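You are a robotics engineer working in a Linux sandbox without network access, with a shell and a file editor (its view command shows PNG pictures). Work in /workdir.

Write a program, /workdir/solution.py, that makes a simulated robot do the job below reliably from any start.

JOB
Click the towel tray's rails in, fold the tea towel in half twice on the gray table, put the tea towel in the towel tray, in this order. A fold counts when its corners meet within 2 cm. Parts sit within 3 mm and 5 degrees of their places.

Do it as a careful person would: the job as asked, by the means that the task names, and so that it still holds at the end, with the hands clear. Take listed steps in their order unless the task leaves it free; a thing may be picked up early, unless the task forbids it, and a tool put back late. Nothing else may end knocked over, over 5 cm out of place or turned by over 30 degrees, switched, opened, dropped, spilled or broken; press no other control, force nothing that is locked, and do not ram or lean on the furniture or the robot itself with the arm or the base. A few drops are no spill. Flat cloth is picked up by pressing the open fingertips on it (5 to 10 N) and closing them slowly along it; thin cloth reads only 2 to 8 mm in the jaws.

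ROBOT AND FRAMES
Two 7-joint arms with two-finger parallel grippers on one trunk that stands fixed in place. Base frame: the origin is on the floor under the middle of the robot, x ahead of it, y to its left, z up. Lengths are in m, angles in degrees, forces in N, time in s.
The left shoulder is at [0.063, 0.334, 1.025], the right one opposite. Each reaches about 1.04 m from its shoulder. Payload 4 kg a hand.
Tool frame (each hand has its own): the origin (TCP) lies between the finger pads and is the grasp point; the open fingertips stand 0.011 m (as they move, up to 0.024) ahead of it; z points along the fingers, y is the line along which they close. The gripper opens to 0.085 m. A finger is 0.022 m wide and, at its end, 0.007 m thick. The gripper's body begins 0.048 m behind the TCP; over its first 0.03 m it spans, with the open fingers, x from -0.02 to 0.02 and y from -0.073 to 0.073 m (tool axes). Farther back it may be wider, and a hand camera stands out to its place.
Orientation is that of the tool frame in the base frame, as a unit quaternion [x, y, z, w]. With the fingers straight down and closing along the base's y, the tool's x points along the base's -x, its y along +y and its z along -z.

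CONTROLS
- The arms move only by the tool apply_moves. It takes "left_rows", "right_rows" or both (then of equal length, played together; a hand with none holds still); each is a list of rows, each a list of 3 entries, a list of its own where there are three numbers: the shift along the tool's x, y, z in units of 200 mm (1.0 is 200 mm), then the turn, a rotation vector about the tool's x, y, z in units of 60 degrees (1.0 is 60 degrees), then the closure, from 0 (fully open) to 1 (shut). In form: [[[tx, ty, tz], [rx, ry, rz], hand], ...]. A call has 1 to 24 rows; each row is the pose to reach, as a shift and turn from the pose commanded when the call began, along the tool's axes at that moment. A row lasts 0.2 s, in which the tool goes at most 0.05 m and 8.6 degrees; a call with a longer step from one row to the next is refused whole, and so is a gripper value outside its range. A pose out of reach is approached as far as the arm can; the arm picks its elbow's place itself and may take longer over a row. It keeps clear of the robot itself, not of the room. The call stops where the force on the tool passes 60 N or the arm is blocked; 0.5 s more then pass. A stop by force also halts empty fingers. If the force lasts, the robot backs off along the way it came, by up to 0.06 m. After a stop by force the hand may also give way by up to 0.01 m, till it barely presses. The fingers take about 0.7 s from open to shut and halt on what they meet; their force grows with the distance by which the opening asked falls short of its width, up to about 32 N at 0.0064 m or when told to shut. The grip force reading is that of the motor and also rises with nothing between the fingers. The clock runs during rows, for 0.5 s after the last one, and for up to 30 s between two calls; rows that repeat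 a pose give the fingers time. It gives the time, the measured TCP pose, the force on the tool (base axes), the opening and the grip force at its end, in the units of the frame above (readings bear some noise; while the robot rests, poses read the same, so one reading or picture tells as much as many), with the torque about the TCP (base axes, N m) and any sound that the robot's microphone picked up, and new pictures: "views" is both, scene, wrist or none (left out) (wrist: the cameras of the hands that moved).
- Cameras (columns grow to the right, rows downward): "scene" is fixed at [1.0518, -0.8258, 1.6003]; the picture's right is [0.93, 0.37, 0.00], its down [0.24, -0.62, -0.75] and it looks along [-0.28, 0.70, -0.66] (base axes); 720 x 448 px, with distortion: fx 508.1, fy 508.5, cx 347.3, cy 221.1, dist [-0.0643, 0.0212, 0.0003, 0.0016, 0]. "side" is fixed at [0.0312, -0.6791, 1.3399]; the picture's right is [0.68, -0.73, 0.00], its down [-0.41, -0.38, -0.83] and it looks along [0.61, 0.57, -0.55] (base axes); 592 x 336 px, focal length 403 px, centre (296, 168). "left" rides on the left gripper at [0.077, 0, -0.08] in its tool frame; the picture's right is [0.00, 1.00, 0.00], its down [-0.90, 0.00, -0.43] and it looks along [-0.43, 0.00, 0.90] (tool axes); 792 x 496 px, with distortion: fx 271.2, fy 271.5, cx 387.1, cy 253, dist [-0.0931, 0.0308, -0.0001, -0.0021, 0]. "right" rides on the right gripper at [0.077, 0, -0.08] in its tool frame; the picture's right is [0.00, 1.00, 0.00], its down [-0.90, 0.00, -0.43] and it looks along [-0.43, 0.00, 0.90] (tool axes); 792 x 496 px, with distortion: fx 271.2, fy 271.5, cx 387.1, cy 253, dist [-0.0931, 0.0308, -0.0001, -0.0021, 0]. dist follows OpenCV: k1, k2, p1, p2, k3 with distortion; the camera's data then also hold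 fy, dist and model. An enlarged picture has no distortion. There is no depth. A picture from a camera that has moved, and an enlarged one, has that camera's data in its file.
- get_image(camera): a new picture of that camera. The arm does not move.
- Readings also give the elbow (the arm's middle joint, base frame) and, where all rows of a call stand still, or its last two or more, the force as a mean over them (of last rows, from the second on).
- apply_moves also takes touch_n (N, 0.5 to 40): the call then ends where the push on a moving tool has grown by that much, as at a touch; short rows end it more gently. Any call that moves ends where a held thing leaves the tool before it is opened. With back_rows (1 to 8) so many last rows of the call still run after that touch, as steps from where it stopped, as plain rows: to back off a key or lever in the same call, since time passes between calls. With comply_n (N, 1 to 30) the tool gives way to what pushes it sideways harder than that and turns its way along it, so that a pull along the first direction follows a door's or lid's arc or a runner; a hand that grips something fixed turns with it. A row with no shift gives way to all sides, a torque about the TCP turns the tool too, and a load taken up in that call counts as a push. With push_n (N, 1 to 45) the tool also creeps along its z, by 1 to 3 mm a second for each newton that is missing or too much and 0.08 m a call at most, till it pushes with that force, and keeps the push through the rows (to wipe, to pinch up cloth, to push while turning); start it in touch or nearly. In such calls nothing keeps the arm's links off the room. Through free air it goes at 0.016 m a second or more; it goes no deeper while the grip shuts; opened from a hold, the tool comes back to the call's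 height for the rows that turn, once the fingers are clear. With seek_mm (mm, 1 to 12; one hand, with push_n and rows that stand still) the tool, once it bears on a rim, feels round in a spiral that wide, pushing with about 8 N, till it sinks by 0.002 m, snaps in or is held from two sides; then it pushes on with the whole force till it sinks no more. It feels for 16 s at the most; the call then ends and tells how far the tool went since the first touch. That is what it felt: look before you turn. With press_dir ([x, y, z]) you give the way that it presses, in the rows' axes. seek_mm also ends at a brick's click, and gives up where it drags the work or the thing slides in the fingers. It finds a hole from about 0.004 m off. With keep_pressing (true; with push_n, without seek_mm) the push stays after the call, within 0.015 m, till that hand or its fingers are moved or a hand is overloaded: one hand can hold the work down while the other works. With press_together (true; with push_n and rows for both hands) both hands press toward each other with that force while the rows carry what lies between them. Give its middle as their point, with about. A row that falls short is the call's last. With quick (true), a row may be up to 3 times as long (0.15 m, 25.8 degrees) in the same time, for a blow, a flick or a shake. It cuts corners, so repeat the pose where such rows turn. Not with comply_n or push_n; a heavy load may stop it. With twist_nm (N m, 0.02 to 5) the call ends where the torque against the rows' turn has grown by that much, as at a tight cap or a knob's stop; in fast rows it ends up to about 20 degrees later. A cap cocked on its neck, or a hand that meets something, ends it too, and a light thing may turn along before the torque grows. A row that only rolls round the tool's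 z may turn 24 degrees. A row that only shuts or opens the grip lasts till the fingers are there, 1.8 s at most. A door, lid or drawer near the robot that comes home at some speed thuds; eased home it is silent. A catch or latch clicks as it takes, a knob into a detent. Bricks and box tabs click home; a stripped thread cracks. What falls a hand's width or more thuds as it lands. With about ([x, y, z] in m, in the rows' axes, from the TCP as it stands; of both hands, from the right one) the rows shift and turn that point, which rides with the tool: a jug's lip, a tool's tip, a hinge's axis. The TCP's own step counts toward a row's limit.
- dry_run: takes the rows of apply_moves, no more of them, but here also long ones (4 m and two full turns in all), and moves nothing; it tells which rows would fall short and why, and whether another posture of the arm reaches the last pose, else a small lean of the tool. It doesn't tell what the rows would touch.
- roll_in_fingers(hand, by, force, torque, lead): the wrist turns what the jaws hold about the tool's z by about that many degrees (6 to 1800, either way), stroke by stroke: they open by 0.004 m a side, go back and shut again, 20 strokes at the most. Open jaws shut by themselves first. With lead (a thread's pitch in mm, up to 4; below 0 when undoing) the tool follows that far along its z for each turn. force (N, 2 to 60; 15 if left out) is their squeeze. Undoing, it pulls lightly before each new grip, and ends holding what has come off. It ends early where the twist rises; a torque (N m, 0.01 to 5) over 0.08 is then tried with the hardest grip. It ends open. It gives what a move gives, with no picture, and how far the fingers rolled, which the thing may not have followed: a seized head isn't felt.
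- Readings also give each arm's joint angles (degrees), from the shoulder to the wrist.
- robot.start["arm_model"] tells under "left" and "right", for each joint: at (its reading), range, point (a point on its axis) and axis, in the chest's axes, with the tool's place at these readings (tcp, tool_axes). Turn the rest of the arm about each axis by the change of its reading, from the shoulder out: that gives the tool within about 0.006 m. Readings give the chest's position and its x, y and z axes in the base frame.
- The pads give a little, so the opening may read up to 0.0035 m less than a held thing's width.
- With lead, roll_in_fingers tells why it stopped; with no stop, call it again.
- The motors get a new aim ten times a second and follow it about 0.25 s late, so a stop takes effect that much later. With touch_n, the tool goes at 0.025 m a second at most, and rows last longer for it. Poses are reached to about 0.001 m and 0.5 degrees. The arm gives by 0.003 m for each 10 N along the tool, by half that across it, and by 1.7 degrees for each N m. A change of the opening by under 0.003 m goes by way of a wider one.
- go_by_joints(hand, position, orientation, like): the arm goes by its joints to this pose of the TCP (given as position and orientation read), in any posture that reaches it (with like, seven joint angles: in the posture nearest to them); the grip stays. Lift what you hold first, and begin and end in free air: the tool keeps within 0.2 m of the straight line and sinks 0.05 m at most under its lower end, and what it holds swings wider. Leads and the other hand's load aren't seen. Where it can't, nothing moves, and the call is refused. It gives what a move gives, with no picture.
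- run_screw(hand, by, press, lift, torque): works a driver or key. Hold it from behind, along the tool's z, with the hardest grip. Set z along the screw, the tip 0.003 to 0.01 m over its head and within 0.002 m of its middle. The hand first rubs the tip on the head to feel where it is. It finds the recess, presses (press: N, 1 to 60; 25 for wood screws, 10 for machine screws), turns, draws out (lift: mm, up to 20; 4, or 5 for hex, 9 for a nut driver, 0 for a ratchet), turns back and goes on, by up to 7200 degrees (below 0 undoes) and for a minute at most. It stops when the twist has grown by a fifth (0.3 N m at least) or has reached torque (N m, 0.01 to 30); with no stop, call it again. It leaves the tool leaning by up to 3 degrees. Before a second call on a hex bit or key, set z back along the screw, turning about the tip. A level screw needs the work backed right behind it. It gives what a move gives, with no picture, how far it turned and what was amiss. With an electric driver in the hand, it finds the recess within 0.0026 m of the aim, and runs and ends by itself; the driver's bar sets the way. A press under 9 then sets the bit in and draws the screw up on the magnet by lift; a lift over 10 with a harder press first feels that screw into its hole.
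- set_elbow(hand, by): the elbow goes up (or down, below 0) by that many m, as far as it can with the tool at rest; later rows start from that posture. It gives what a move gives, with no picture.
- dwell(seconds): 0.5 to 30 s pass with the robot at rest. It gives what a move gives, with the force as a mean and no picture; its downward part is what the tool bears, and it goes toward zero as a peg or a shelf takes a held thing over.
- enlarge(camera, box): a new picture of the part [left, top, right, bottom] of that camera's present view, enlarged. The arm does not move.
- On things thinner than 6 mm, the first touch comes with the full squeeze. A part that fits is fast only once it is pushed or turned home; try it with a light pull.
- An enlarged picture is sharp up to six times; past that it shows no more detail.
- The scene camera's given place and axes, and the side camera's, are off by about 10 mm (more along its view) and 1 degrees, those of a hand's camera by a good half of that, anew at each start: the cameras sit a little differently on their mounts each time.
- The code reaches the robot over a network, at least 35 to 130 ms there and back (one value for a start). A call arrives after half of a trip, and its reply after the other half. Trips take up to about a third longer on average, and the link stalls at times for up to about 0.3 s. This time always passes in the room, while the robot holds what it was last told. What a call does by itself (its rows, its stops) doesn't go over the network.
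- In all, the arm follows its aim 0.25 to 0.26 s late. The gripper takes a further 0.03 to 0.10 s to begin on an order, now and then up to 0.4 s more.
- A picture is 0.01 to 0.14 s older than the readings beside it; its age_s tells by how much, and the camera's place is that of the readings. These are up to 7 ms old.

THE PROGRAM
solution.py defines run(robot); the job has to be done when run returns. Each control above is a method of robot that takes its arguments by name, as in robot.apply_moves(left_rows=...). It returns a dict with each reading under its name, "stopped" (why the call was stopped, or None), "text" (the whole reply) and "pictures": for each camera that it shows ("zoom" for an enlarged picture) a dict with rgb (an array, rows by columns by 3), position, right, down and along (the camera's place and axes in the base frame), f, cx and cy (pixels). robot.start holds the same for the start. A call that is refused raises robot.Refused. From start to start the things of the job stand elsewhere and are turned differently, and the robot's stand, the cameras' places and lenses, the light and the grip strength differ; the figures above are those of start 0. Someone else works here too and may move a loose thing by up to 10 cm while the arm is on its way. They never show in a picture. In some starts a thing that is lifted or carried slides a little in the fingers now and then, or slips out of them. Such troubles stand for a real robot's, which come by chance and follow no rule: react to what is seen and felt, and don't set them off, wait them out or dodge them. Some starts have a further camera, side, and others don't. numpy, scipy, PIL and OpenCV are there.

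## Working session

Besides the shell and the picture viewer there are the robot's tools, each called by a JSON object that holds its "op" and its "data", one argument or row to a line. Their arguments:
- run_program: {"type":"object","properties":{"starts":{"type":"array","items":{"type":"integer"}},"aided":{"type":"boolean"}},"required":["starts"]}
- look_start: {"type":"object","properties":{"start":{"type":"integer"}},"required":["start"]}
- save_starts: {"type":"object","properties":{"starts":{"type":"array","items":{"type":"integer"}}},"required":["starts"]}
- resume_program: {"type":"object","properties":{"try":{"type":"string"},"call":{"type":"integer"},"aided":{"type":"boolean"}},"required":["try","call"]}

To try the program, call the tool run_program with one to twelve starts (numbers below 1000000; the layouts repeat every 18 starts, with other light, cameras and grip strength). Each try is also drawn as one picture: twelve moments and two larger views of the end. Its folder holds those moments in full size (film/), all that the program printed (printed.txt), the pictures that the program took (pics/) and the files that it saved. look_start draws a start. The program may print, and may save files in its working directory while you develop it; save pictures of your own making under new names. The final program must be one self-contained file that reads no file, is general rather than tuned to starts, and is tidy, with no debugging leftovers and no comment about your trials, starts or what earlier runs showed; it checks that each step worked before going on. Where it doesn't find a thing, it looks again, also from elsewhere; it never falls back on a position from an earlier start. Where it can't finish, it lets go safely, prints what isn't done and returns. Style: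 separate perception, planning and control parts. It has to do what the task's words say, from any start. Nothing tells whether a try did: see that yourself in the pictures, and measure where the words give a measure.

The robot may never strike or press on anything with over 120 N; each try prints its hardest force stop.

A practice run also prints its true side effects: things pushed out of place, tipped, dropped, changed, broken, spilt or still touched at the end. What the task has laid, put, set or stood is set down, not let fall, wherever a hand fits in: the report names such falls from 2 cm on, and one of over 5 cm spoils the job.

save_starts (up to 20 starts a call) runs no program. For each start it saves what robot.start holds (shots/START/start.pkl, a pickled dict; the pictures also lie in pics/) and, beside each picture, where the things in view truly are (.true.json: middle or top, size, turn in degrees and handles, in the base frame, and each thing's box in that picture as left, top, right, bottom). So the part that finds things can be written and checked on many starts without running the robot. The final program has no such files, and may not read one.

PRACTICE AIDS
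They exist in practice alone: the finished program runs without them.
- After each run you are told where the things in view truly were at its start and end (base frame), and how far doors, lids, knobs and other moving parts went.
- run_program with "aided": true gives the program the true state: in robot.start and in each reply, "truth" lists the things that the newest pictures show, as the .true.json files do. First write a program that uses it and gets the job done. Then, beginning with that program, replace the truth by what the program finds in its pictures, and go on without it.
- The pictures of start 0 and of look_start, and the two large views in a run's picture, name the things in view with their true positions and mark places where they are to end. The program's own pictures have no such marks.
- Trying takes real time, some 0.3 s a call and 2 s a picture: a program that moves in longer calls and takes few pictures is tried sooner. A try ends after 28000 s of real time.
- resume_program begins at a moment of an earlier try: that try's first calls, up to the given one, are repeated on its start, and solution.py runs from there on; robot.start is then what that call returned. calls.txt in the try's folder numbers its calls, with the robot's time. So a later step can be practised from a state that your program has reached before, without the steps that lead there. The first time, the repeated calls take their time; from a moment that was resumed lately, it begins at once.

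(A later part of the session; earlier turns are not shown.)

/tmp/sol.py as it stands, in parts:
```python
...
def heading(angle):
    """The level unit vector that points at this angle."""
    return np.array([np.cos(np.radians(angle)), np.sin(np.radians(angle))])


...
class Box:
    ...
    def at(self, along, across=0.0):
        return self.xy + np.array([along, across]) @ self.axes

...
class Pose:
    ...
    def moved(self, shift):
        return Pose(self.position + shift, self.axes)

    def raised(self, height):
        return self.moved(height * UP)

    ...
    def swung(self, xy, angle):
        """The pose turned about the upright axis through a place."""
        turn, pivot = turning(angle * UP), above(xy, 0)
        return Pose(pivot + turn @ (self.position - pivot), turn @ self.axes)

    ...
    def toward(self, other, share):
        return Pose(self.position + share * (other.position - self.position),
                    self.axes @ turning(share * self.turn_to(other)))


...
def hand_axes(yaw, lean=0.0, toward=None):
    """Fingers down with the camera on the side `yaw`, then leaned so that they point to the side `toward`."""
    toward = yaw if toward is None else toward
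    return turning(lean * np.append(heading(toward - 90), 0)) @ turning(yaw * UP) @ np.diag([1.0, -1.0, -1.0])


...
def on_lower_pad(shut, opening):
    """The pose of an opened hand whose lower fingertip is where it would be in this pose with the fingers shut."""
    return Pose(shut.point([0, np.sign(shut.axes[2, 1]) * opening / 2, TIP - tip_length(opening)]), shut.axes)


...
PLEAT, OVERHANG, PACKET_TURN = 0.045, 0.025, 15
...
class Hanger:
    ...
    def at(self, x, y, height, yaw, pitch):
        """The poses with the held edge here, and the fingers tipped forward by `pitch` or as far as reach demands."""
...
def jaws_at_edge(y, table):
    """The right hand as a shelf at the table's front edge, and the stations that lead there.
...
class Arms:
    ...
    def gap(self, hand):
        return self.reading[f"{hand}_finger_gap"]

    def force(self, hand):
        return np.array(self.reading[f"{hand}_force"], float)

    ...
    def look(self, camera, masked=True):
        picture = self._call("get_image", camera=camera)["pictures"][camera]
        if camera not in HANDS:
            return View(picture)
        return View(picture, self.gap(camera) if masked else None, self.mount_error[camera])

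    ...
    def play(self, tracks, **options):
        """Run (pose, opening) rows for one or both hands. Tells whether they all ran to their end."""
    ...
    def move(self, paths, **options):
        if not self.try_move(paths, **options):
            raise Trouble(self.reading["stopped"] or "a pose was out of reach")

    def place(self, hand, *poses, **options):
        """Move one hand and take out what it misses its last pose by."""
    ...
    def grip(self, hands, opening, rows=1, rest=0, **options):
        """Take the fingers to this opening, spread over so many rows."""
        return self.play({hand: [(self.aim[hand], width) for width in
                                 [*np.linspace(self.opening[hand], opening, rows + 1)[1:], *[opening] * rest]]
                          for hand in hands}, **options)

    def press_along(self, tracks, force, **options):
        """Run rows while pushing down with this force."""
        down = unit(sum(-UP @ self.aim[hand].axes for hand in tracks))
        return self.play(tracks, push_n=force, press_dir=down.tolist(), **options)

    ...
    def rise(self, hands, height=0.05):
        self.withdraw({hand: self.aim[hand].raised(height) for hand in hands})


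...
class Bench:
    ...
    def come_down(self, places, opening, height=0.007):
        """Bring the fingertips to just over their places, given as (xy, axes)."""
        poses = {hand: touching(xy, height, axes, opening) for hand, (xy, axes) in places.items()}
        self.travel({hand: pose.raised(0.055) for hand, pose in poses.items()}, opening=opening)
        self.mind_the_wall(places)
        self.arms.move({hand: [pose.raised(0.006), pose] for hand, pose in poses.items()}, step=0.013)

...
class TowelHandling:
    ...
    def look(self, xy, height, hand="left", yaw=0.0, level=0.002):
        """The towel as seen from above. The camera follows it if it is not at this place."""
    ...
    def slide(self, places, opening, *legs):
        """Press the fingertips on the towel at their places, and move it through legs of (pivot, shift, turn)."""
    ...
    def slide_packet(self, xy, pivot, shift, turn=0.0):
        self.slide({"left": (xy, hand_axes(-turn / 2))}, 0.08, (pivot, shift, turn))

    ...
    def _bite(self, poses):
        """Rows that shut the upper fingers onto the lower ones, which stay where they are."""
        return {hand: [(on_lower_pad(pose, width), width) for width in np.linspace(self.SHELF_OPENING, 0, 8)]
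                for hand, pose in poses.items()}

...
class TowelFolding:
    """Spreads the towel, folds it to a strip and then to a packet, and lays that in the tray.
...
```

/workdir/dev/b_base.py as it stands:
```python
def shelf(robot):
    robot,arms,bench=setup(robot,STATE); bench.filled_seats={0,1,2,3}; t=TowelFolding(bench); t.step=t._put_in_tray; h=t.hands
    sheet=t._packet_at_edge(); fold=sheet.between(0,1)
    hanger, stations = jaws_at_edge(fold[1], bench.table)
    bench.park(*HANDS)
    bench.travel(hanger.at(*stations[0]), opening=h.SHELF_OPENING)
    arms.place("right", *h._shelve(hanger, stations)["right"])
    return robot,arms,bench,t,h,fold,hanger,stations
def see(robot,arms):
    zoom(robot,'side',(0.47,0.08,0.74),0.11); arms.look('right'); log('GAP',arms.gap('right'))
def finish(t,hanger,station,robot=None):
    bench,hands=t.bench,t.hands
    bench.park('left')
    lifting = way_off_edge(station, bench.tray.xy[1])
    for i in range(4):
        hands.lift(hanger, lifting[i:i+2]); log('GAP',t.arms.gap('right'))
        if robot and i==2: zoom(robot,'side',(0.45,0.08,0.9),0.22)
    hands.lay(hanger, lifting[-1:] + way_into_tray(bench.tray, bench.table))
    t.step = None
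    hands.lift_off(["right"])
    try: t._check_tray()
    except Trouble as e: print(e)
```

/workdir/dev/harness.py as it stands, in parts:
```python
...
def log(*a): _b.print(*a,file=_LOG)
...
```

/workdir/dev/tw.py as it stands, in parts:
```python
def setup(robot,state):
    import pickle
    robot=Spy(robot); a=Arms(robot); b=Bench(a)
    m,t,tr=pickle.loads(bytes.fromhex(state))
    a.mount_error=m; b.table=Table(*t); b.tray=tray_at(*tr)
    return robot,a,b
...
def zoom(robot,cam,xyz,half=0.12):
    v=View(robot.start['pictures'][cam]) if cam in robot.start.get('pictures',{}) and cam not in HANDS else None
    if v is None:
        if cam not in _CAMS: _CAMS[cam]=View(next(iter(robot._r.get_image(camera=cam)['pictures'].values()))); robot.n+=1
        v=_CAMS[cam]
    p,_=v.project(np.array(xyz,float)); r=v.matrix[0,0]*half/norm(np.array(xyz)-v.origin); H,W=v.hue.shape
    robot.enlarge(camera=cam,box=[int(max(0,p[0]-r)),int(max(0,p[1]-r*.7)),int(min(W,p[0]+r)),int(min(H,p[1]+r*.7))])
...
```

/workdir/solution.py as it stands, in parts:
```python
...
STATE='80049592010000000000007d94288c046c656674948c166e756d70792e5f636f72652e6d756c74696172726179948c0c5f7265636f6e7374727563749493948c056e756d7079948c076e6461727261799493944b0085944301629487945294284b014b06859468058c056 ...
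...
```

View /workdir/v/m.png

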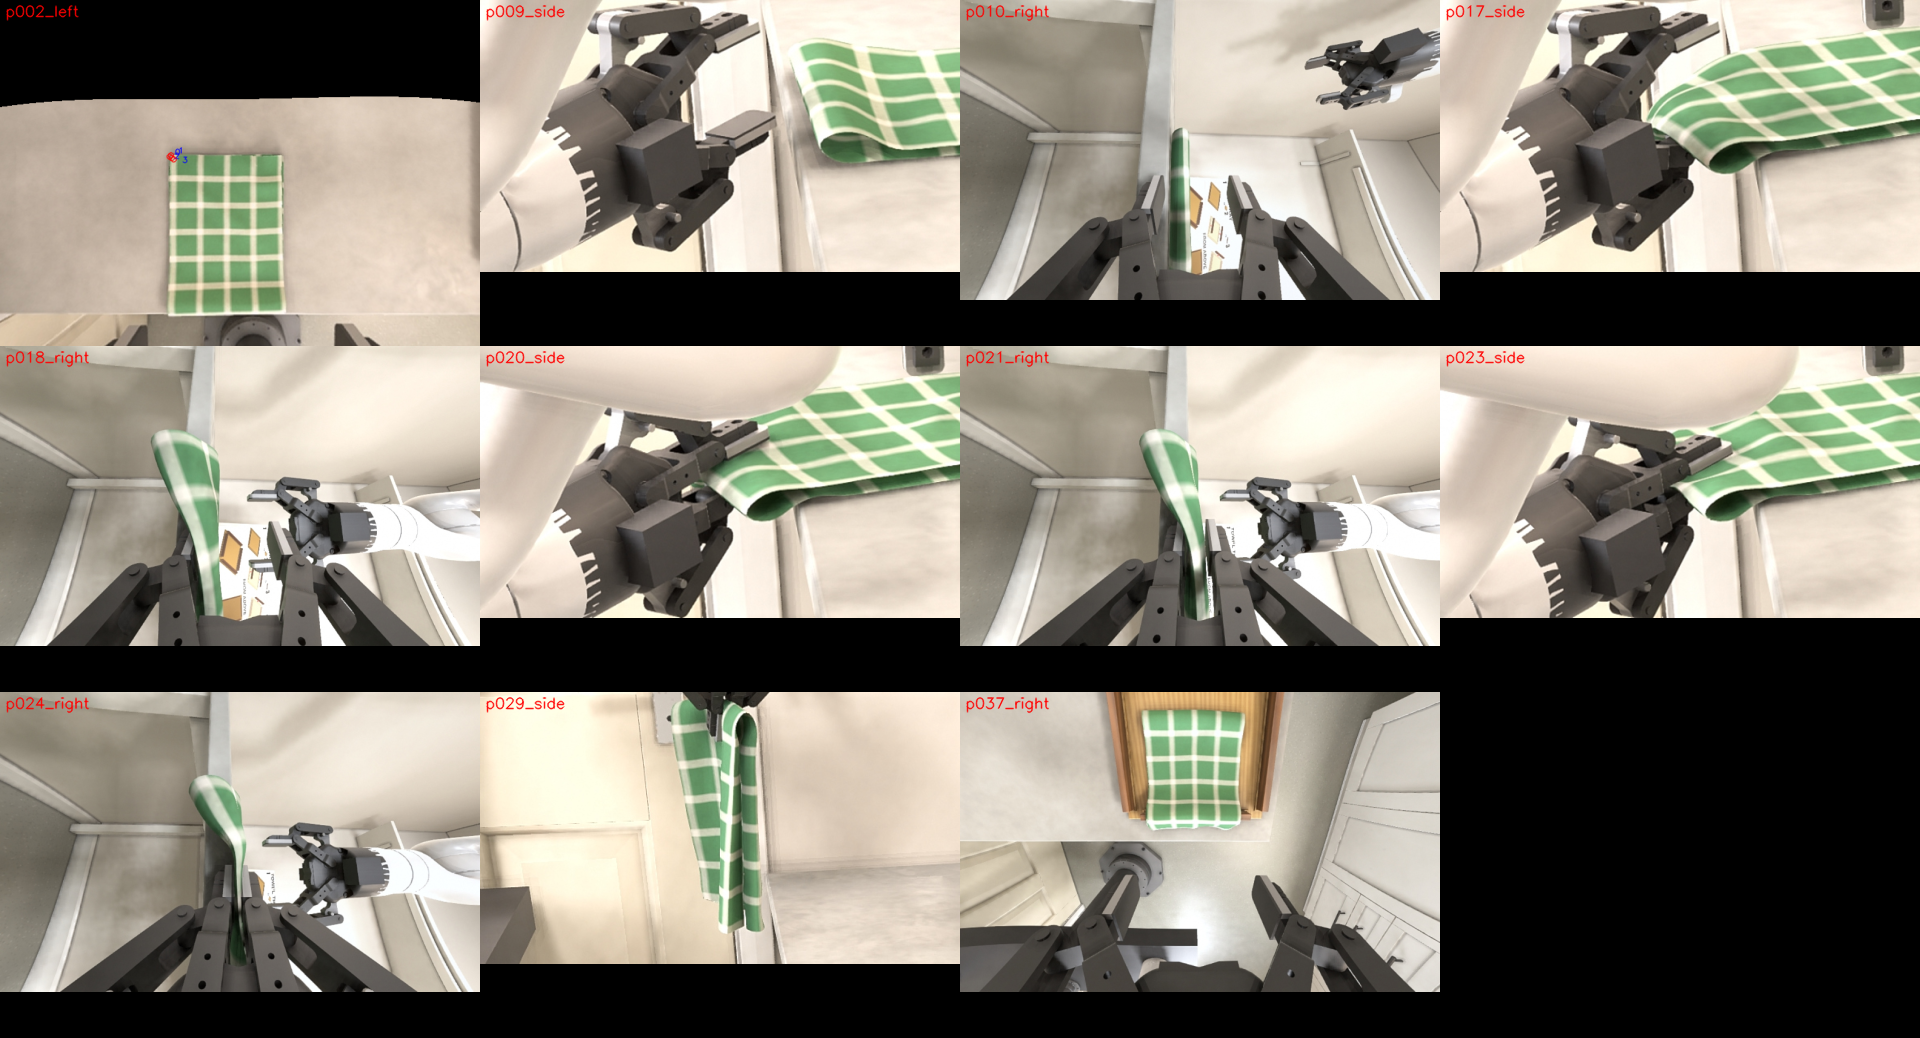

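```bash
cd /workdir && grep SURVEY runs/085_start2/log.txt runs/085_start8/log.txt | sed 's/Table[^t]*.*tray/tray/' | cut -c1-110; sed -i 's/^    hands.lay(hanger, lifting\[-1:\]/    bench.locate_tray_from_left()\n&/' dev/b_base.py; cat > dev/b2.py <<'EOF'
def run(robot):
    robot,arms,bench=setup(robot,STATE); bench.filled_seats={0,1,2,3}; t=TowelFolding(bench); t.step=t._put_in_tray; h=t.hands
    hanger, stations = jaws_at_edge(0.08, bench.table)
    g=lambda s: log('GAP',s,arms.gap('right'),arms.reading['right_gripper_force'])
    g('start'); see(robot,arms)
    arms.reading=robot.dwell(seconds=2); g('dwell')
    arms.opening['right']=0.0
    arms.grip(['right'],0.0); g('regrip')
    arms.grip(['right'],0.0,rest=4); g('regrip'); see(robot,arms)
    finish(t,hanger,stations[-1],robot)
EOF
cat dev/b_base.py dev/b2.py | ./mkt 085_start2
```

```text
runs/085_start2/log.txt:SURVEY tray
runs/085_start2/log.txt:SURVEY tray (0.700,-0.187,-26,0.2)
runs/085_start2/log.txt:SURVEY tray
runs/085_start8/log.txt:SURVEY tray
runs/085_start8/log.txt:SURVEY tray
runs/085_start8/log.txt:SURVEY tray
```

{"op": "resume_program", "data": {
  "try": "086_start2",
  "call": 475,
  "aided": true
}}

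```text
start 2: the program ran to its end; ended at 1017 s after 24 calls; force stops 0; side effects: none; picture: runs/088_start2/film.png
truly, at the start (base frame, m): long rail middle [0.68, 0.41, 0.757], turned -96.0 degrees; long rail middle [0.699, 0.221, 0.757], turned -91.0 degrees; short rail middle [0.692, 0.325, 0.757], turned -10.0 degrees; short rail middle [0.707, -0.215, 0.757], turned -22.0 degrees; tea towel middle [0.777, 0.004, 0.758], its own corners [[0.686, 0.104, 0.741], [0.706, -0.051, 0.741], [0.901, -0.075, 0.742], [0.873, 0.133, 0.742]], 23% lying open; gray table top [0.845, -0.075, 0.74], turned -90.0 degrees; towel tray top [0.71, -0.45, 0.749], turned -90.0 degrees; towel tray middle [0.71, -0.45, 0.747], turned -90.0 degrees; door lever middle [0.339, 0.522, 1.021], turned to -0.0 degrees (shut 0.0, open 40.0)
truly, at the end (base frame, m): long rail middle [0.707, -0.327, 0.766], turned -90.0 degrees; long rail middle [0.708, -0.577, 0.766], turned 90.0 degrees; short rail middle [0.857, -0.451, 0.766], turned -90.0 degrees; short rail middle [0.557, -0.453, 0.766], turned -90.0 degrees; tea towel middle [0.722, -0.453, 0.752], its own corners [[0.596, -0.389, 0.752], [0.613, -0.373, 0.752], [0.612, -0.372, 0.75], [0.597, -0.391, 0.754]], 27% lying open; gray table top [0.845, -0.075, 0.74], turned -90.0 degrees; towel tray top [0.707, -0.452, 0.749], turned -90.0 degrees; towel tray middle [0.707, -0.452, 0.747], turned -90.0 degrees; door lever middle [0.339, 0.522, 1.021], turned to -0.0 degrees (shut 0.0, open 40.0)
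truly, parts that move: door lever turns from 0 (shut) to 40 (open) degrees: -0 at the start, -0 to -0 on the way, -0 at the end
```

```bash
cd /workdir; grep SURVEY runs/085_start2/log.txt runs/085_start8/log.txt | grep -o "tray \[.*stand" ; grep "GAP\|sheet\|left the" runs/088_start2/log.txt | cut -c1-200 | tr '\n' ' '; grep "towel" runs/088_start2/log.txt | cut -c1-150;  ./show 088_start2 3 640; grep -n "def \|drag" src/72_rails.py
```

```text
tray [ 0.7112 -0.4495] -0.0 set() stand
tray [ 0.7108 -0.4494] -0.0 set() stand
tray [ 0.6015 -0.4486] 0.2 {0} stand
tray [ 0.7107 -0.4489] -0.0 set() stand
tray [ 0.6006 -0.4482] 0.3 {0, 1} stand
tray [ 0.6006 -0.4484] 0.3 {0, 1, 2} stand
GAP start 0.0075 9.3 GAP 0.0075 GAP dwell 0.0075 8.8 GAP regrip 0.0075 9.3 GAP regrip 0.0075 8.4 GAP 0.0075 GAP 0.007 GAP 0.0034 GAP 0.0034 GAP 0.0034 sheet 2 [[0.611, -0.37], [0.614, -0.55], [0.847, -0.533], [0.836, -0.366]] [0.18  0.167 0.234 0.225 0.287 0.288] rag 0.011 2 enlarge side towel [[0.645, 0.221, 0.743], [0.645, 0.221, 0.749], [0.647, 0.22, 0.749], [0.645, 0.217, 0.741]] open 0.25 top 0.752 
7 enlarge side towel [[0.645, 0.221, 0.743], [0.645, 0.221, 0.748], [0.647, 0.22, 0.749], [0.645, 0.217, 0.741]] open 0.25 top 0.752 
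13 enlarge side towel [[0.418, 0.138, 0.78], [0.42, 0.155, 0.792], [0.419, 0.159, 0.793], [0.41, 0.126, 0.782]] open 0.04 top 1.029 
17 get_image left towel [[0.436, -0.398, 0.78], [0.443, -0.38, 0.793], [0.444, -0.376, 0.794], [0.427, -0.407, 0.783]] open 0.05 top 1.03 
24 get_image right towel [[0.596, -0.389, 0.752], [0.613, -0.373, 0.752], [0.612, -0.372, 0.75], [0.597, -0.391, 0.754]] open 0.27 top 0.771 
4:    def __init__(self, bench):
9:    def holding(self):
12:    def grips(self, hand, rail, **options):
15:    def _hand_for(self, rail):
19:    def inspect(self, hand, rail):
30:    def pick(self, grip, rail):
49:    def carry(self, goal, hover):
64:    def release(self):
70:    def _resting(self, grips, rail):
78:    def _lower_and_release(self, depth):
83:    def stand_aside(self):
90:    def fetch(self, rail):
101:    def retrieve(self, rail):
116:    def tip_over(self, rail):
127:    def _draw_free(self, hand, rail):
133:        bench.drag({hand: (*stroke, attitudes[0][-1])}, step=0.005, height=rail.top + 0.005)
135:    def _hand_over(self):
152:    def let_go(self):
169:    def __init__(self, bench):
175:    def run(self):
195:    def _check_seats(self):
203:    def _recover_stray(self):
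217:    def _fitting_grip(self, rail, seat):
222:    def _fit(self, index):
247:    def _press_home(self, index):
267:    def _ease_off(self):
272:    def _slide_tray(self, shift):
```

View /workdir/v/m.png

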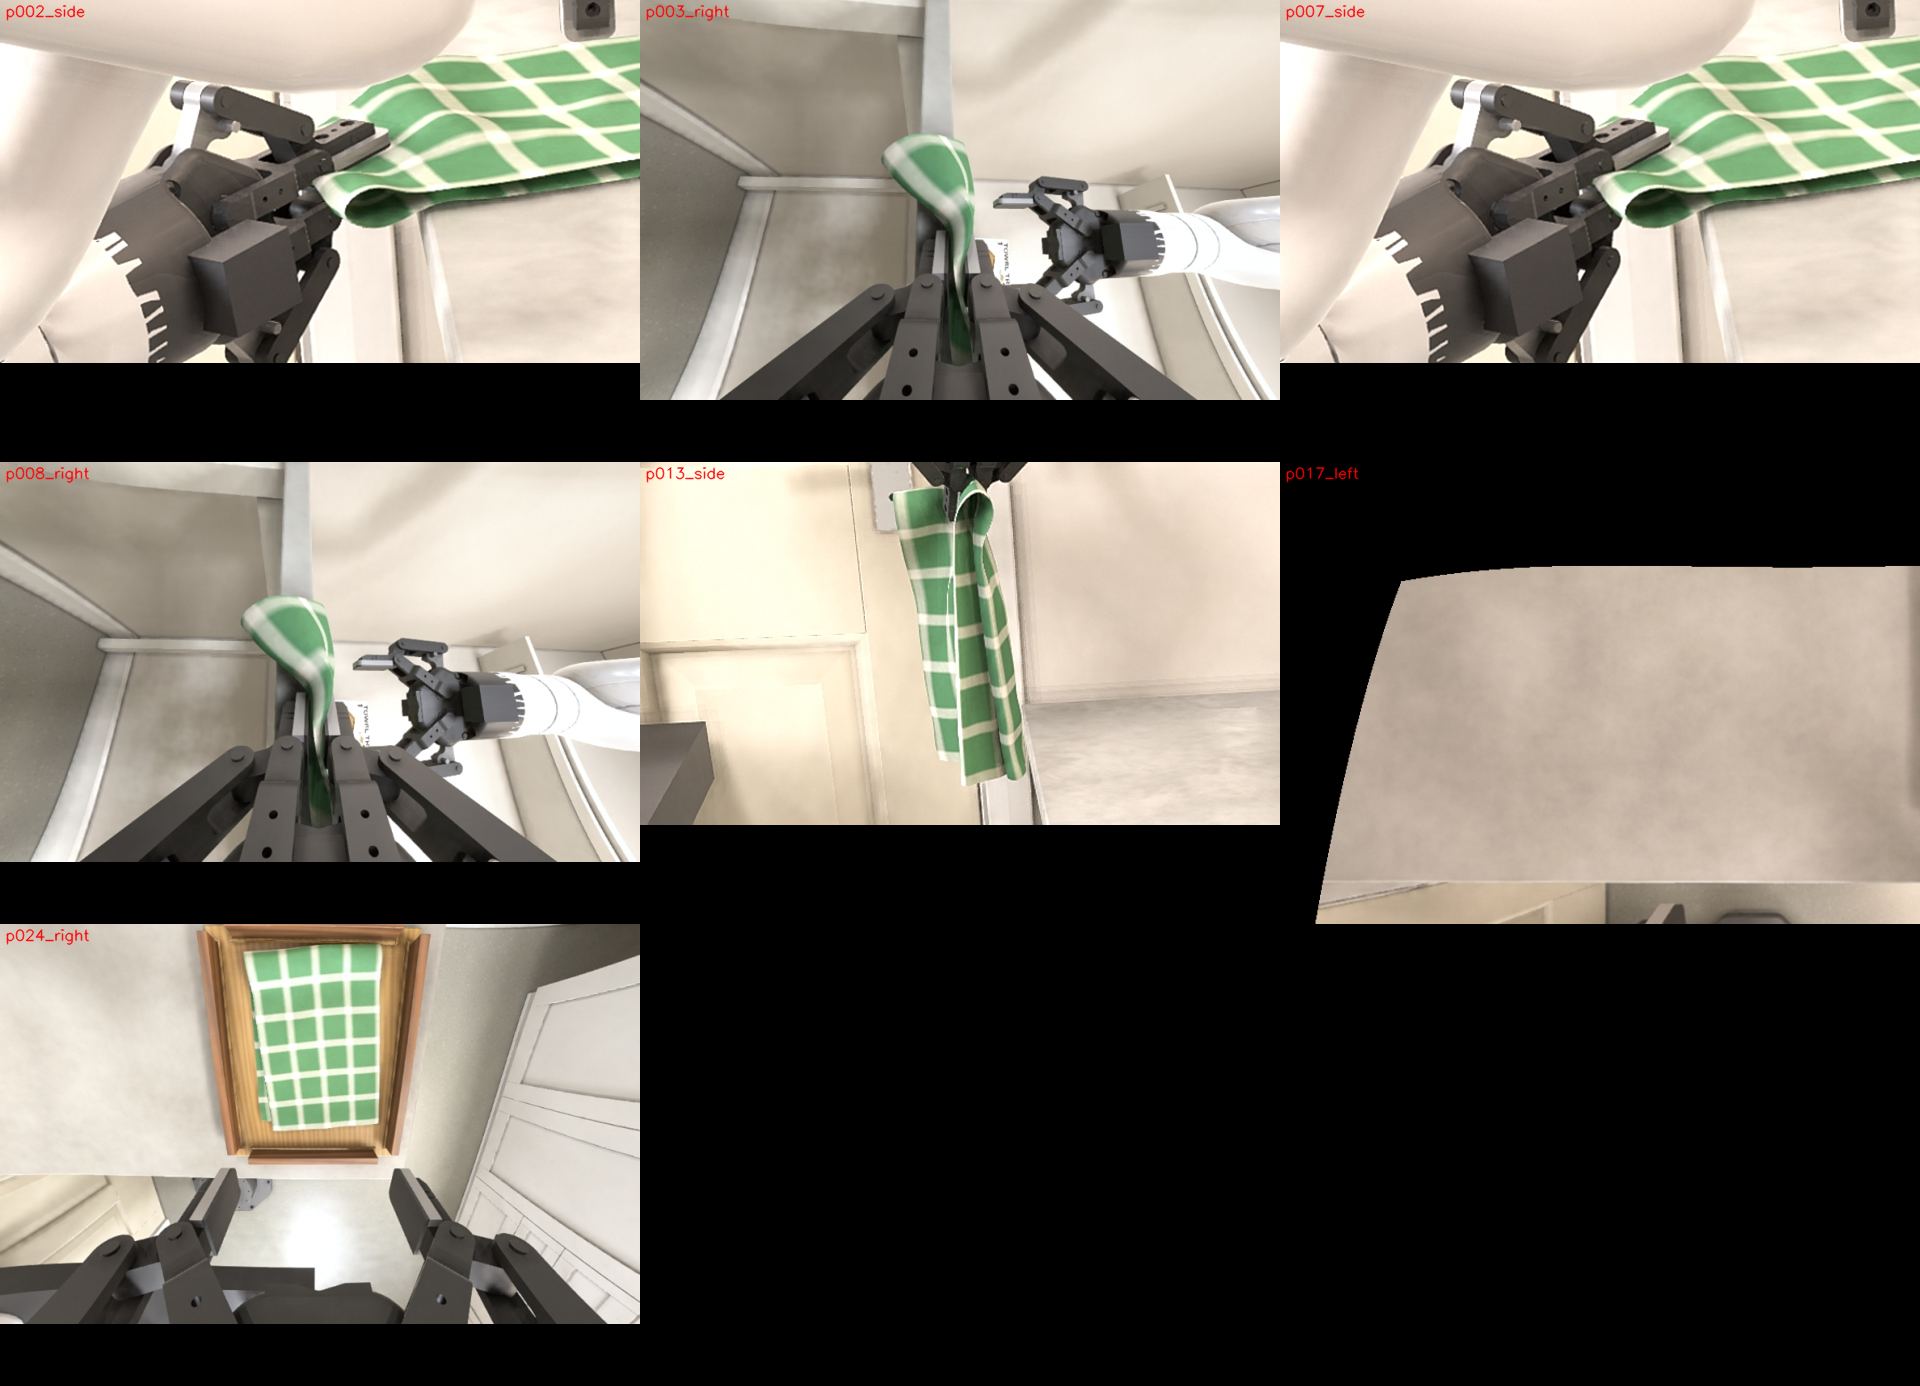

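```bash
cd /workdir && for r in 085_start{7,8,17,13,15,45,1,3,4,5,6} 086_start2 087_start2; do echo -n "$r: "; grep -o "R \[0.46[^]]*\] F\[[^]]*\] g0.0[45][0-9]* J[^]]*" runs/$r/log.txt | grep -v "0.46[0-9]*,-" | sed 's/F\[[^]]*\]//' | head -3| tail -1; done; cat > dev/b3.py <<'EOF'
def run(robot):
    robot,arms,bench,t,h,fold,hanger,stations=shelf(robot)
    bite = h._bite(hanger.at(*stations[-1])); u=heading(PACKET_TURN); tip=np.array(stations[-1][:2])
    h.slide_packet(fold + [0.13, 0], fold, tip+0.016*u-fold, PACKET_TURN)
    depth=-0.016
    for deep,back in ((0.046,0),(0.058,0.016),(0.046,0),(0.058,0.016),(0.05,0.016),(0.042,0.016),(0.058,0.016)):
        legs=([(fold,(depth+0.016)*u,0)] if depth>0 else [])+[(fold,-(deep+0.016)*u,0)]+([(fold,back*u,0)] if back else [])
        if depth>0: arms.play({"right": bite["right"][::-1]})
        h.slide({'left':(tip+(0.13-depth)*u,hand_axes(PACKET_TURN))},0.08,*legs); depth=deep-back
        arms.play(bite); log('GAP',deep,back,arms.reading['right_gripper_force'])
        see(robot,arms)
    finish(t,hanger,stations[-1],robot)
EOF
cat dev/b_base.py dev/b3.py | ./mkt 085_start2
```

```text
085_start7: R [0.4622,0.0852,0.76]  g0.0504 J[16,100,-28,115,34,-111,137
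085_start8: R [0.4673,0.0848,0.7604]  g0.0499 J[17,99,-27,115,33,-111,135
085_start17: R [0.4648,0.0863,0.7595]  g0.0505 J[17,100,-28,115,34,-111,137
085_start13: R [0.4654,0.0869,0.761]  g0.0504 J[17,100,-27,115,34,-111,135
085_start15: R [0.465,0.0881,0.7598]  g0.0498 J[17,100,-27,115,34,-111,135
085_start45: R [0.4666,0.0789,0.7589]  g0.0504 J[15,100,-27,115,35,-110,137
085_start1: R [0.4669,0.0857,0.7598]  g0.0502 J[15,101,-29,115,35,-109,138
085_start3: R [0.4647,0.0852,0.7602]  g0.0499 J[18,100,-27,115,33,-112,135
085_start4: R [0.4636,0.0841,0.7601]  g0.05 J[16,100,-28,115,35,-110,137
085_start5: R [0.4644,0.089,0.7599]  g0.0499 J[17,100,-27,114,33,-111,136
085_start6: R [0.4641,0.0862,0.7597]  g0.0502 J[17,100,-28,115,34,-111,136
086_start2: R [0.4645,0.0873,0.7595]  g0.0498 J[17,100,-28,115,34,-111,136
087_start2: R [0.4646,0.0867,0.7599]  g0.0501 J[17,100,-28,115,33,-111,136
```

{"op": "resume_program", "data": {
  "try": "086_start2",
  "call": 464,
  "aided": true
}}

```text
start 2: the program ran to its end; ended at 1139 s after 107 calls; force stops 0; side effects: none; picture: runs/089_start2/film.png
truly, at the start (base frame, m): long rail middle [0.68, 0.41, 0.757], turned -96.0 degrees; long rail middle [0.699, 0.221, 0.757], turned -91.0 degrees; short rail middle [0.692, 0.325, 0.757], turned -10.0 degrees; short rail middle [0.707, -0.215, 0.757], turned -22.0 degrees; tea towel middle [0.777, 0.004, 0.758], its own corners [[0.686, 0.104, 0.741], [0.706, -0.051, 0.741], [0.901, -0.075, 0.742], [0.873, 0.133, 0.742]], 23% lying open; gray table top [0.845, -0.075, 0.74], turned -90.0 degrees; towel tray top [0.71, -0.45, 0.749], turned -90.0 degrees; towel tray middle [0.71, -0.45, 0.747], turned -90.0 degrees; door lever middle [0.339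, 0.522, 1.021], turned to -0.0 degrees (shut 0.0, open 40.0)
truly, at the end (base frame, m): long rail middle [0.707, -0.327, 0.766], turned -90.0 degrees; long rail middle [0.708, -0.577, 0.766], turned 90.0 degrees; short rail middle [0.857, -0.451, 0.766], turned -90.0 degrees; short rail middle [0.557, -0.453, 0.766], turned -90.0 degrees; tea towel middle [0.716, -0.45, 0.753], its own corners [[0.602, -0.373, 0.754], [0.603, -0.375, 0.751], [0.604, -0.37, 0.75], [0.591, -0.385, 0.755]], 26% lying open; gray table top [0.845, -0.075, 0.74], turned -90.0 degrees; towel tray top [0.707, -0.452, 0.749], turned -90.0 degrees; towel tray middle [0.707, -0.452, 0.747], turned -90.0 degrees; door lever middle [0.339, 0.522, 1.021], turned to -0.0 degrees (shut 0.0, open 40.0)
truly, parts that move: door lever turns from 0 (shut) to 40 (open) degrees: -0 at the start, -0 to -0 on the way, -0 at the end
```

```bash
cd /workdir; grep "GAP" runs/089_start2/log.txt | cut -c1-200 | tr '\n' ' '; grep "side towel" runs/089_start2/log.txt | cut -c1-150;  ./show 089_start2 4 420 $(grep "enlarge side\|get_image right" runs/089_start2/log.txt | cut -d' ' -f1)
```

```text
GAP 0.046 0 37.7 GAP 0.0126 GAP 0.058 0.016 36.8 GAP 0.0125 GAP 0.046 0 13.1 GAP 0.0082 GAP 0.058 0.016 9.1 GAP 0.0076 GAP 0.05 0.016 10.7 GAP 0.0083 GAP 0.042 0.016 37.6 GAP 0.0116 GAP 0.058 0.016 7.8 GAP 0.0071 GAP 0.0071 GAP 0.0068 GAP 0.0068 GAP 0.0068 22 enlarge side towel [[0.65, 0.219, 0.743], [0.651, 0.219, 0.748], [0.653, 0.218, 0.748], [0.65, 0.215, 0.741]] open 0.25 top 0.752 
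33 enlarge side towel [[0.655, 0.218, 0.743], [0.656, 0.219, 0.748], [0.658, 0.218, 0.749], [0.655, 0.214, 0.741]] open 0.25 top 0.75 
43 enlarge side towel [[0.653, 0.217, 0.743], [0.652, 0.217, 0.749], [0.653, 0.216, 0.749], [0.652, 0.213, 0.741]] open 0.24 top 0.754 
55 enlarge side towel [[0.656, 0.216, 0.743], [0.655, 0.216, 0.749], [0.656, 0.214, 0.75], [0.656, 0.211, 0.741]] open 0.24 top 0.751 
67 enlarge side towel [[0.664, 0.216, 0.743], [0.663, 0.216, 0.749], [0.663, 0.216, 0.75], [0.664, 0.212, 0.741]] open 0.24 top 0.75 
79 enlarge side towel [[0.672, 0.216, 0.743], [0.671, 0.216, 0.748], [0.67, 0.216, 0.75], [0.671, 0.212, 0.741]] open 0.25 top 0.753 
90 enlarge side towel [[0.658, 0.21, 0.743], [0.657, 0.21, 0.748], [0.656, 0.21, 0.75], [0.657, 0.206, 0.741]] open 0.24 top 0.752 
96 enlarge side towel [[0.434, 0.14, 0.78], [0.445, 0.143, 0.781], [0.445, 0.162, 0.784], [0.428, 0.124, 0.775]] open 0.06 top 1.016 
```

View /workdir/v/m.png

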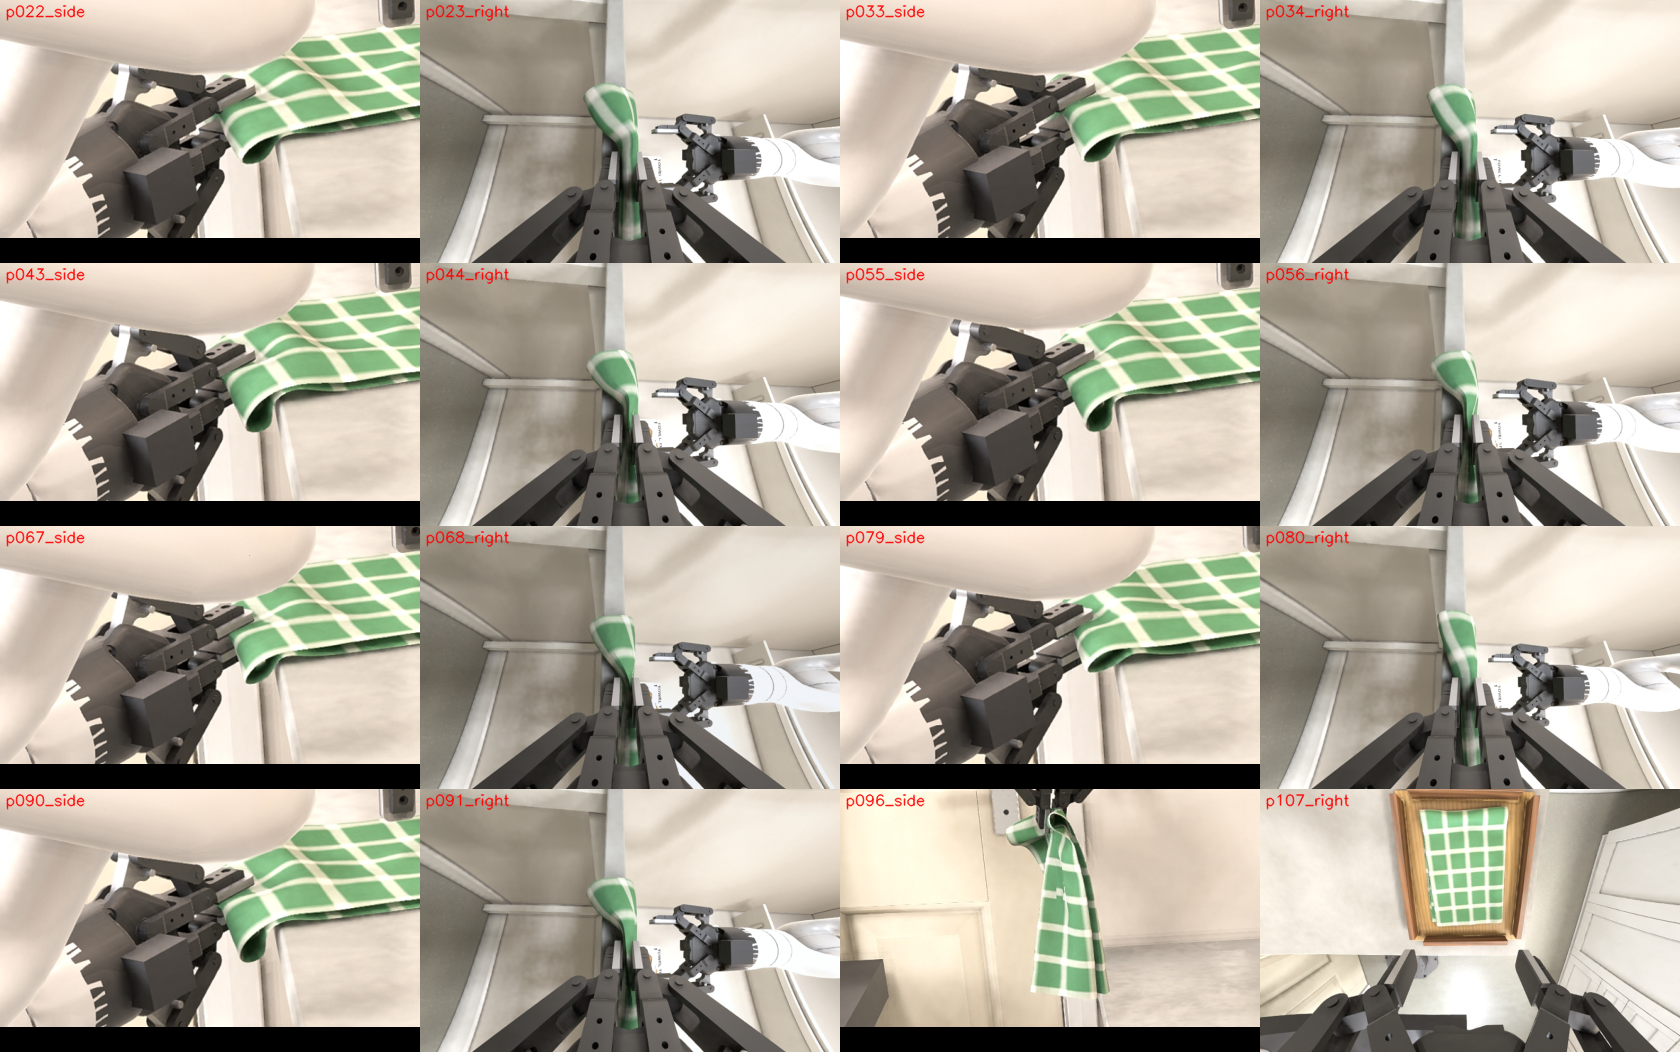

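```bash
cd /workdir && cat > dev/b4.py <<'EOF'
def cycles(robot,specs):
    robot,arms,bench,t,h,fold,hanger,stations=shelf(robot)
    bench.come_down({'left':(fold+[0.13,0],hand_axes(-7))},0.08,0.007)
    arms.press_along({'left':[(arms.aim['left'],0.08)]*4},5.5)
    P0=arms.aim['left']
    def go(ps): arms.press_along({'left':[(p.raised(arms.aim['left'].position[2]-p.position[2]),0.08) for p in ps]},5.5)
    for k,s in enumerate(specs):
        s={**dict(dx=0,dz=0,dp=0,n=11,straight=0,deep=0.046,pause=0),**s}
        x,y,z,yaw,pitch=stations[-1]; st=(x+s['dx'],y,z+s['dz'],yaw,pitch+s['dp']); st2=(x+s['dx'],y,z,yaw,pitch)
        arms.place('right',on_lower_pad(hanger.at(*st)['right'],0.05),opening=0.05)
        d=fold[0]-st[0]+s['deep']
        P1=P0.swung(fold,15).moved([-d,0,0]); u=np.append(heading(15),0)
        path=[P0.swung(fold,15*a).moved([-d*a,0,0]) for a in np.linspace(0,1,s['n']+1)]
        if s['straight']:
            go([P0.toward(P1.moved(u*d),a) for a in np.linspace(0,1,4)]); path=[P1.moved(u*d*(1-a)) for a in np.linspace(0,1,s['n']+1)]
        go(path)
        zoom(robot,'side',(0.47,0.08,0.74),0.09)
        bite=h._bite(hanger.at(*st2)); arms.play(bite); log('GAP',specs[k],arms.gap('right'),arms.reading['right_gripper_force'],arms.force('right'))
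        arms.play({'right':bite['right'][::-2]+bite['right'][:1]})
        go([P1.toward(P0,a) for a in np.linspace(0,1,5)])
EOF
(cat dev/b_base.py dev/b4.py; echo "def run(robot): cycles(robot,[{},dict(straight=1),dict(straight=1,dx=0.005,dz=0.002),dict(straight=1,dz=-0.008),dict(straight=1,n=2),dict(straight=1,dz=0.004),dict(straight=1,dp=5),dict(n=2),dict(dz=-0.008),dict(dx=0.005,dz=0.002),{}])") | ./mkt 085_start2
```

```text
(no output)
```

{"op": "resume_program", "data": {
  "try": "086_start2",
  "call": 464,
  "aided": true
}}

```text
start 2: the program ran to its end; ended at 1099 s after 104 calls; force stops 0; side effects: tea towel is still touched; picture: runs/090_start2/film.png
truly, at the start (base frame, m): long rail middle [0.68, 0.41, 0.757], turned -96.0 degrees; long rail middle [0.699, 0.221, 0.757], turned -91.0 degrees; short rail middle [0.692, 0.325, 0.757], turned -10.0 degrees; short rail middle [0.707, -0.215, 0.757], turned -22.0 degrees; tea towel middle [0.777, 0.004, 0.758], its own corners [[0.686, 0.104, 0.741], [0.706, -0.051, 0.741], [0.901, -0.075, 0.742], [0.873, 0.133, 0.742]], 23% lying open; gray table top [0.845, -0.075, 0.74], turned -90.0 degrees; towel tray top [0.71, -0.45, 0.749], turned -90.0 degrees; towel tray middle [0.71, -0.45, 0.747], turned -90.0 degrees; door lever middle [0.339, 0.522, 1.021], turned to -0.0 degrees (shut 0.0, open 40.0)
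truly, at the end (base frame, m): long rail middle [0.707, -0.327, 0.766], turned -90.0 degrees; long rail middle [0.708, -0.577, 0.766], turned 90.0 degrees; short rail middle [0.857, -0.451, 0.766], turned -90.0 degrees; short rail middle [0.557, -0.453, 0.766], turned -90.0 degrees; tea towel middle [0.621, 0.084, 0.744], its own corners [[0.733, 0.165, 0.743], [0.733, 0.165, 0.748], [0.734, 0.164, 0.749], [0.731, 0.162, 0.741]], 25% lying open; gray table top [0.845, -0.075, 0.74], turned -90.0 degrees; towel tray top [0.707, -0.452, 0.749], turned -90.0 degrees; towel tray leaflet middle [1.059, -0.002, 0.873], turned -85.0 degrees
truly, parts that move: door lever turns from 0 (shut) to 40 (open) degrees: -0 at the start, -0 to -0 on the way, -0 at the end
```

```bash
cd /workdir; grep "GAP" runs/090_start2/log.txt | cut -c1-200 ; grep -o "SURVEY.*tray" runs/085_start2/log.txt | head -1;  ./show 090_start2 4 420 $(grep "enlarge side" runs/090_start2/log.txt | cut -d' ' -f1)
```

```text
GAP {} 0.004 33.8 [-1.8  0.1  5.2]
GAP {'straight': 1} 0.0046 33.7 [-1.8  0.2  3.1]
GAP {'straight': 1, 'dx': 0.005, 'dz': 0.002} 0.008 38.1 [-4.2 -0.2  4.3]
GAP {'straight': 1, 'dz': -0.008} 0.0119 37.9 [-0.4  0.  -0.6]
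GAP {'straight': 1, 'n': 2} 0.0081 10.1 [ 1.  -0.9 -0.2]
GAP {'straight': 1, 'dz': 0.004} 0.0074 9.4 [-1.  -0.4  3.5]
GAP {'straight': 1, 'dp': 5} 0.0078 9.4 [-0.4  0.8  0.5]
GAP {'n': 2} 0.0118 37.0 [-0.3  0.4 -1.2]
GAP {'dz': -0.008} 0.0116 38.7 [ 0.  -0.3 -0.7]
GAP {'dx': 0.005, 'dz': 0.002} 0.0096 37.8 [-2.7 -0.2  1.6]
GAP {} 0.0078 9.2 [-0.4  0.3  1.4]
SURVEY Table(front=np.float64(0.496), left=np.float64(0.4440000000000002)) tray [ 0.7112 -0.4495] -0.0 set() stand (0.681,0.410,-6,0.28) (0.700,0.221,-1,0.28) (0.693,0.326,-10,0.2) (0.707,-0.214,-22,0.2) stray
```

View /workdir/v/m.png

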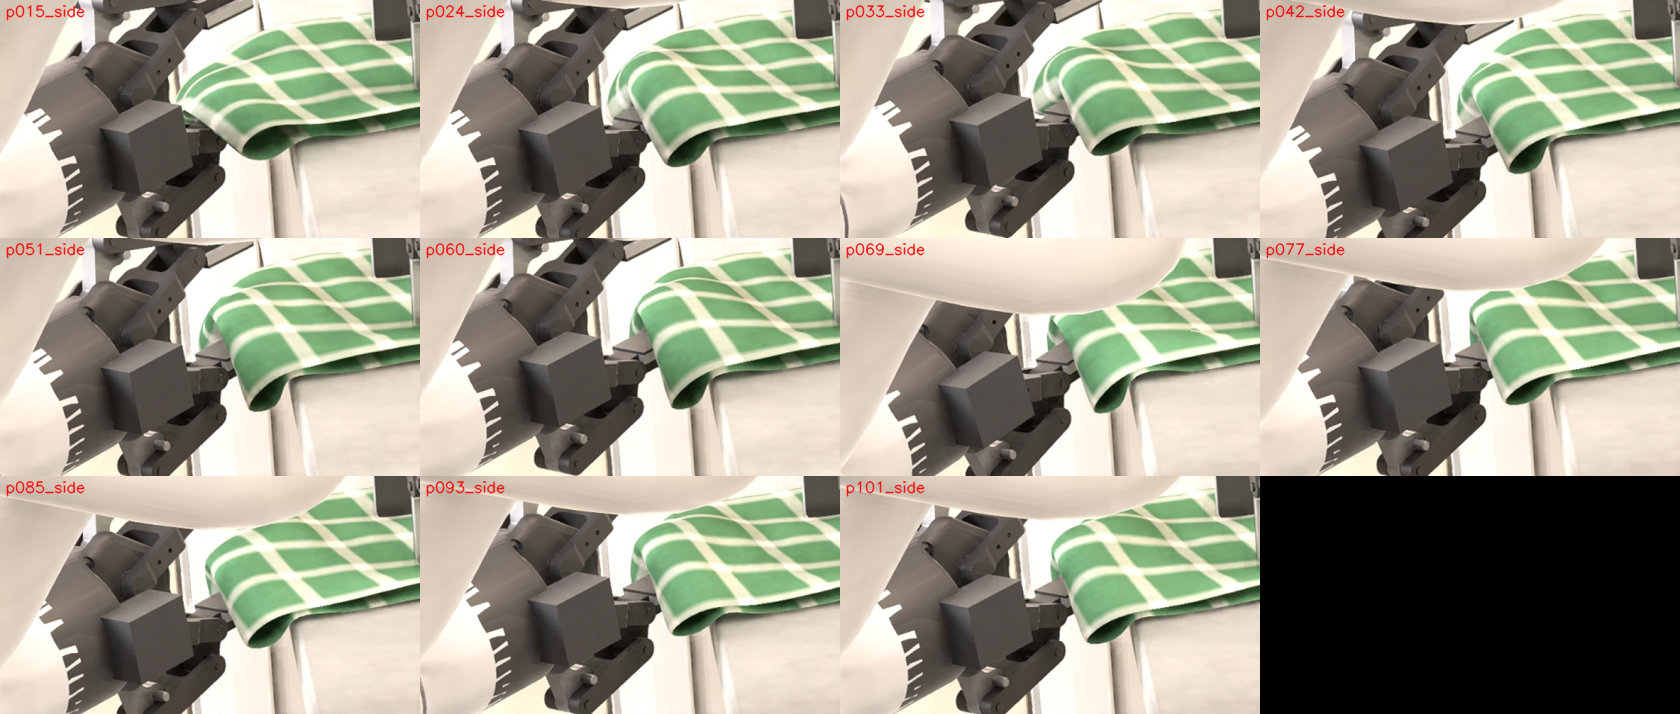

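```bash
cd /workdir && cat > dev/b5.py <<'EOF'
def cycles(robot,specs,end=False):
    robot,arms,bench,t,h,fold,hanger,stations=shelf(robot)
    bench.come_down({'left':(fold+[0.13,0],hand_axes(-7))},0.08,0.007)
    arms.press_along({'left':[(arms.aim['left'],0.08)]*4},5.5)
    P0=arms.aim['left']
    def go(ps): arms.press_along({'left':[(p.raised(arms.aim['left'].position[2]-p.position[2]),0.08) for p in ps]},5.5)
    for k,s in enumerate(specs):
        s={**dict(way=[(0,0,0)],n=8,deep=0.03,back=0,turn=0),**s}
        x,y,z,yaw,pitch=stations[-1]; sts=[(x+a,y,z+b,yaw,pitch+c) for a,b,c in s['way']]
        sh=lambda st:on_lower_pad(hanger.at(*st)['right'],0.05)
        arms.place('right',sh(sts[0]),opening=0.05)
        d=fold[0]-x+s['deep']
        path=[P0.swung(fold,s['turn']*a).moved([-d*a,0,0]) for a in np.linspace(0,1,s['n']+1)]
        if s['back']: path+=[path[-1],path[-1].moved([s['back'],0,0])]
        go(path)
        zoom(robot,'side',(0.47,0.08,0.735),0.08)
        if len(sts)>1: arms.move({'right':[sh(st) for st in sts[1:]]},step=0.01,rest=1)
        arms.look('right')
        bite=h._bite(hanger.at(*sts[-1])); arms.play(bite); log('GAP',specs[k],arms.gap('right'),arms.reading['right_gripper_force'],arms.force('right'))
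        zoom(robot,'side',(0.47,0.08,0.735),0.08)
        if end and k==len(specs)-1: arms.rise(['left']); return finish(t,hanger,sts[-1],robot)
        arms.play({'right':bite['right'][::-2]+bite['right'][:1]})
        go([path[-1].toward(P0,a) for a in np.linspace(0,1,5)])
EOF
(cat dev/b_base.py dev/b5.py; echo "def run(robot): cycles(robot,[dict(deep=0.03,way=[(0,-0.025,0),(-0.008,-0.003,0),(0,0,0)]),dict(deep=0.026,back=0.002),dict(deep=0.04,way=[(0,-0.03,0),(-0.012,-0.003,0),(0,0,0)]),dict(deep=0.046,way=[(0,-0.008,0),(-0.012,0.004,0),(-0.004,0.015,0),(0.008,0.015,0)]),dict(deep=0.03,way=[(0,-0.025,0),(0,0,0)])])") | ./mkt 085_start2
```

```text
(no output)
```

{"op": "resume_program", "data": {
  "try": "086_start2",
  "call": 464,
  "aided": true
}}

```text
start 2: the program ran to its end; ended at 1030 s after 65 calls; force stops 0; side effects: tea towel is still touched; picture: runs/091_start2/film.png
truly, at the start (base frame, m): long rail middle [0.68, 0.41, 0.757], turned -96.0 degrees; long rail middle [0.699, 0.221, 0.757], turned -91.0 degrees; short rail middle [0.692, 0.325, 0.757], turned -10.0 degrees; short rail middle [0.707, -0.215, 0.757], turned -22.0 degrees; tea towel middle [0.777, 0.004, 0.758], its own corners [[0.686, 0.104, 0.741], [0.706, -0.051, 0.741], [0.901, -0.075, 0.742], [0.873, 0.133, 0.742]], 23% lying open; gray table top [0.845, -0.075, 0.74], turned -90.0 degrees; towel tray top [0.71, -0.45, 0.749], turned -90.0 degrees; towel tray middle [0.71, -0.45, 0.747], turned -90.0 degrees; door lever middle [0.339, 0.522, 1.021], turned to -0.0 degrees (shut 0.0, open 40.0)
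truly, at the end (base frame, m): long rail middle [0.707, -0.327, 0.766], turned -90.0 degrees; long rail middle [0.708, -0.577, 0.766], turned 90.0 degrees; short rail middle [0.857, -0.451, 0.766], turned -90.0 degrees; short rail middle [0.557, -0.453, 0.766], turned -90.0 degrees; tea towel middle [0.605, 0.082, 0.744], its own corners [[0.706, 0.163, 0.742], [0.726, 0.163, 0.745], [0.733, 0.161, 0.744], [0.698, 0.156, 0.741]], 26% lying open; gray table top [0.845, -0.075, 0.74], turned -90.0 degrees; towel tray top [0.707, -0.452, 0.749], turned -90.0 degrees; towel tray leaflet middle [1.059, -0.002, 0.873], turned -85.0 degrees
truly, parts that move: door lever turns from 0 (shut) to 40 (open) degrees: -0 at the start, -0 to -0 on the way, -0 at the end
```

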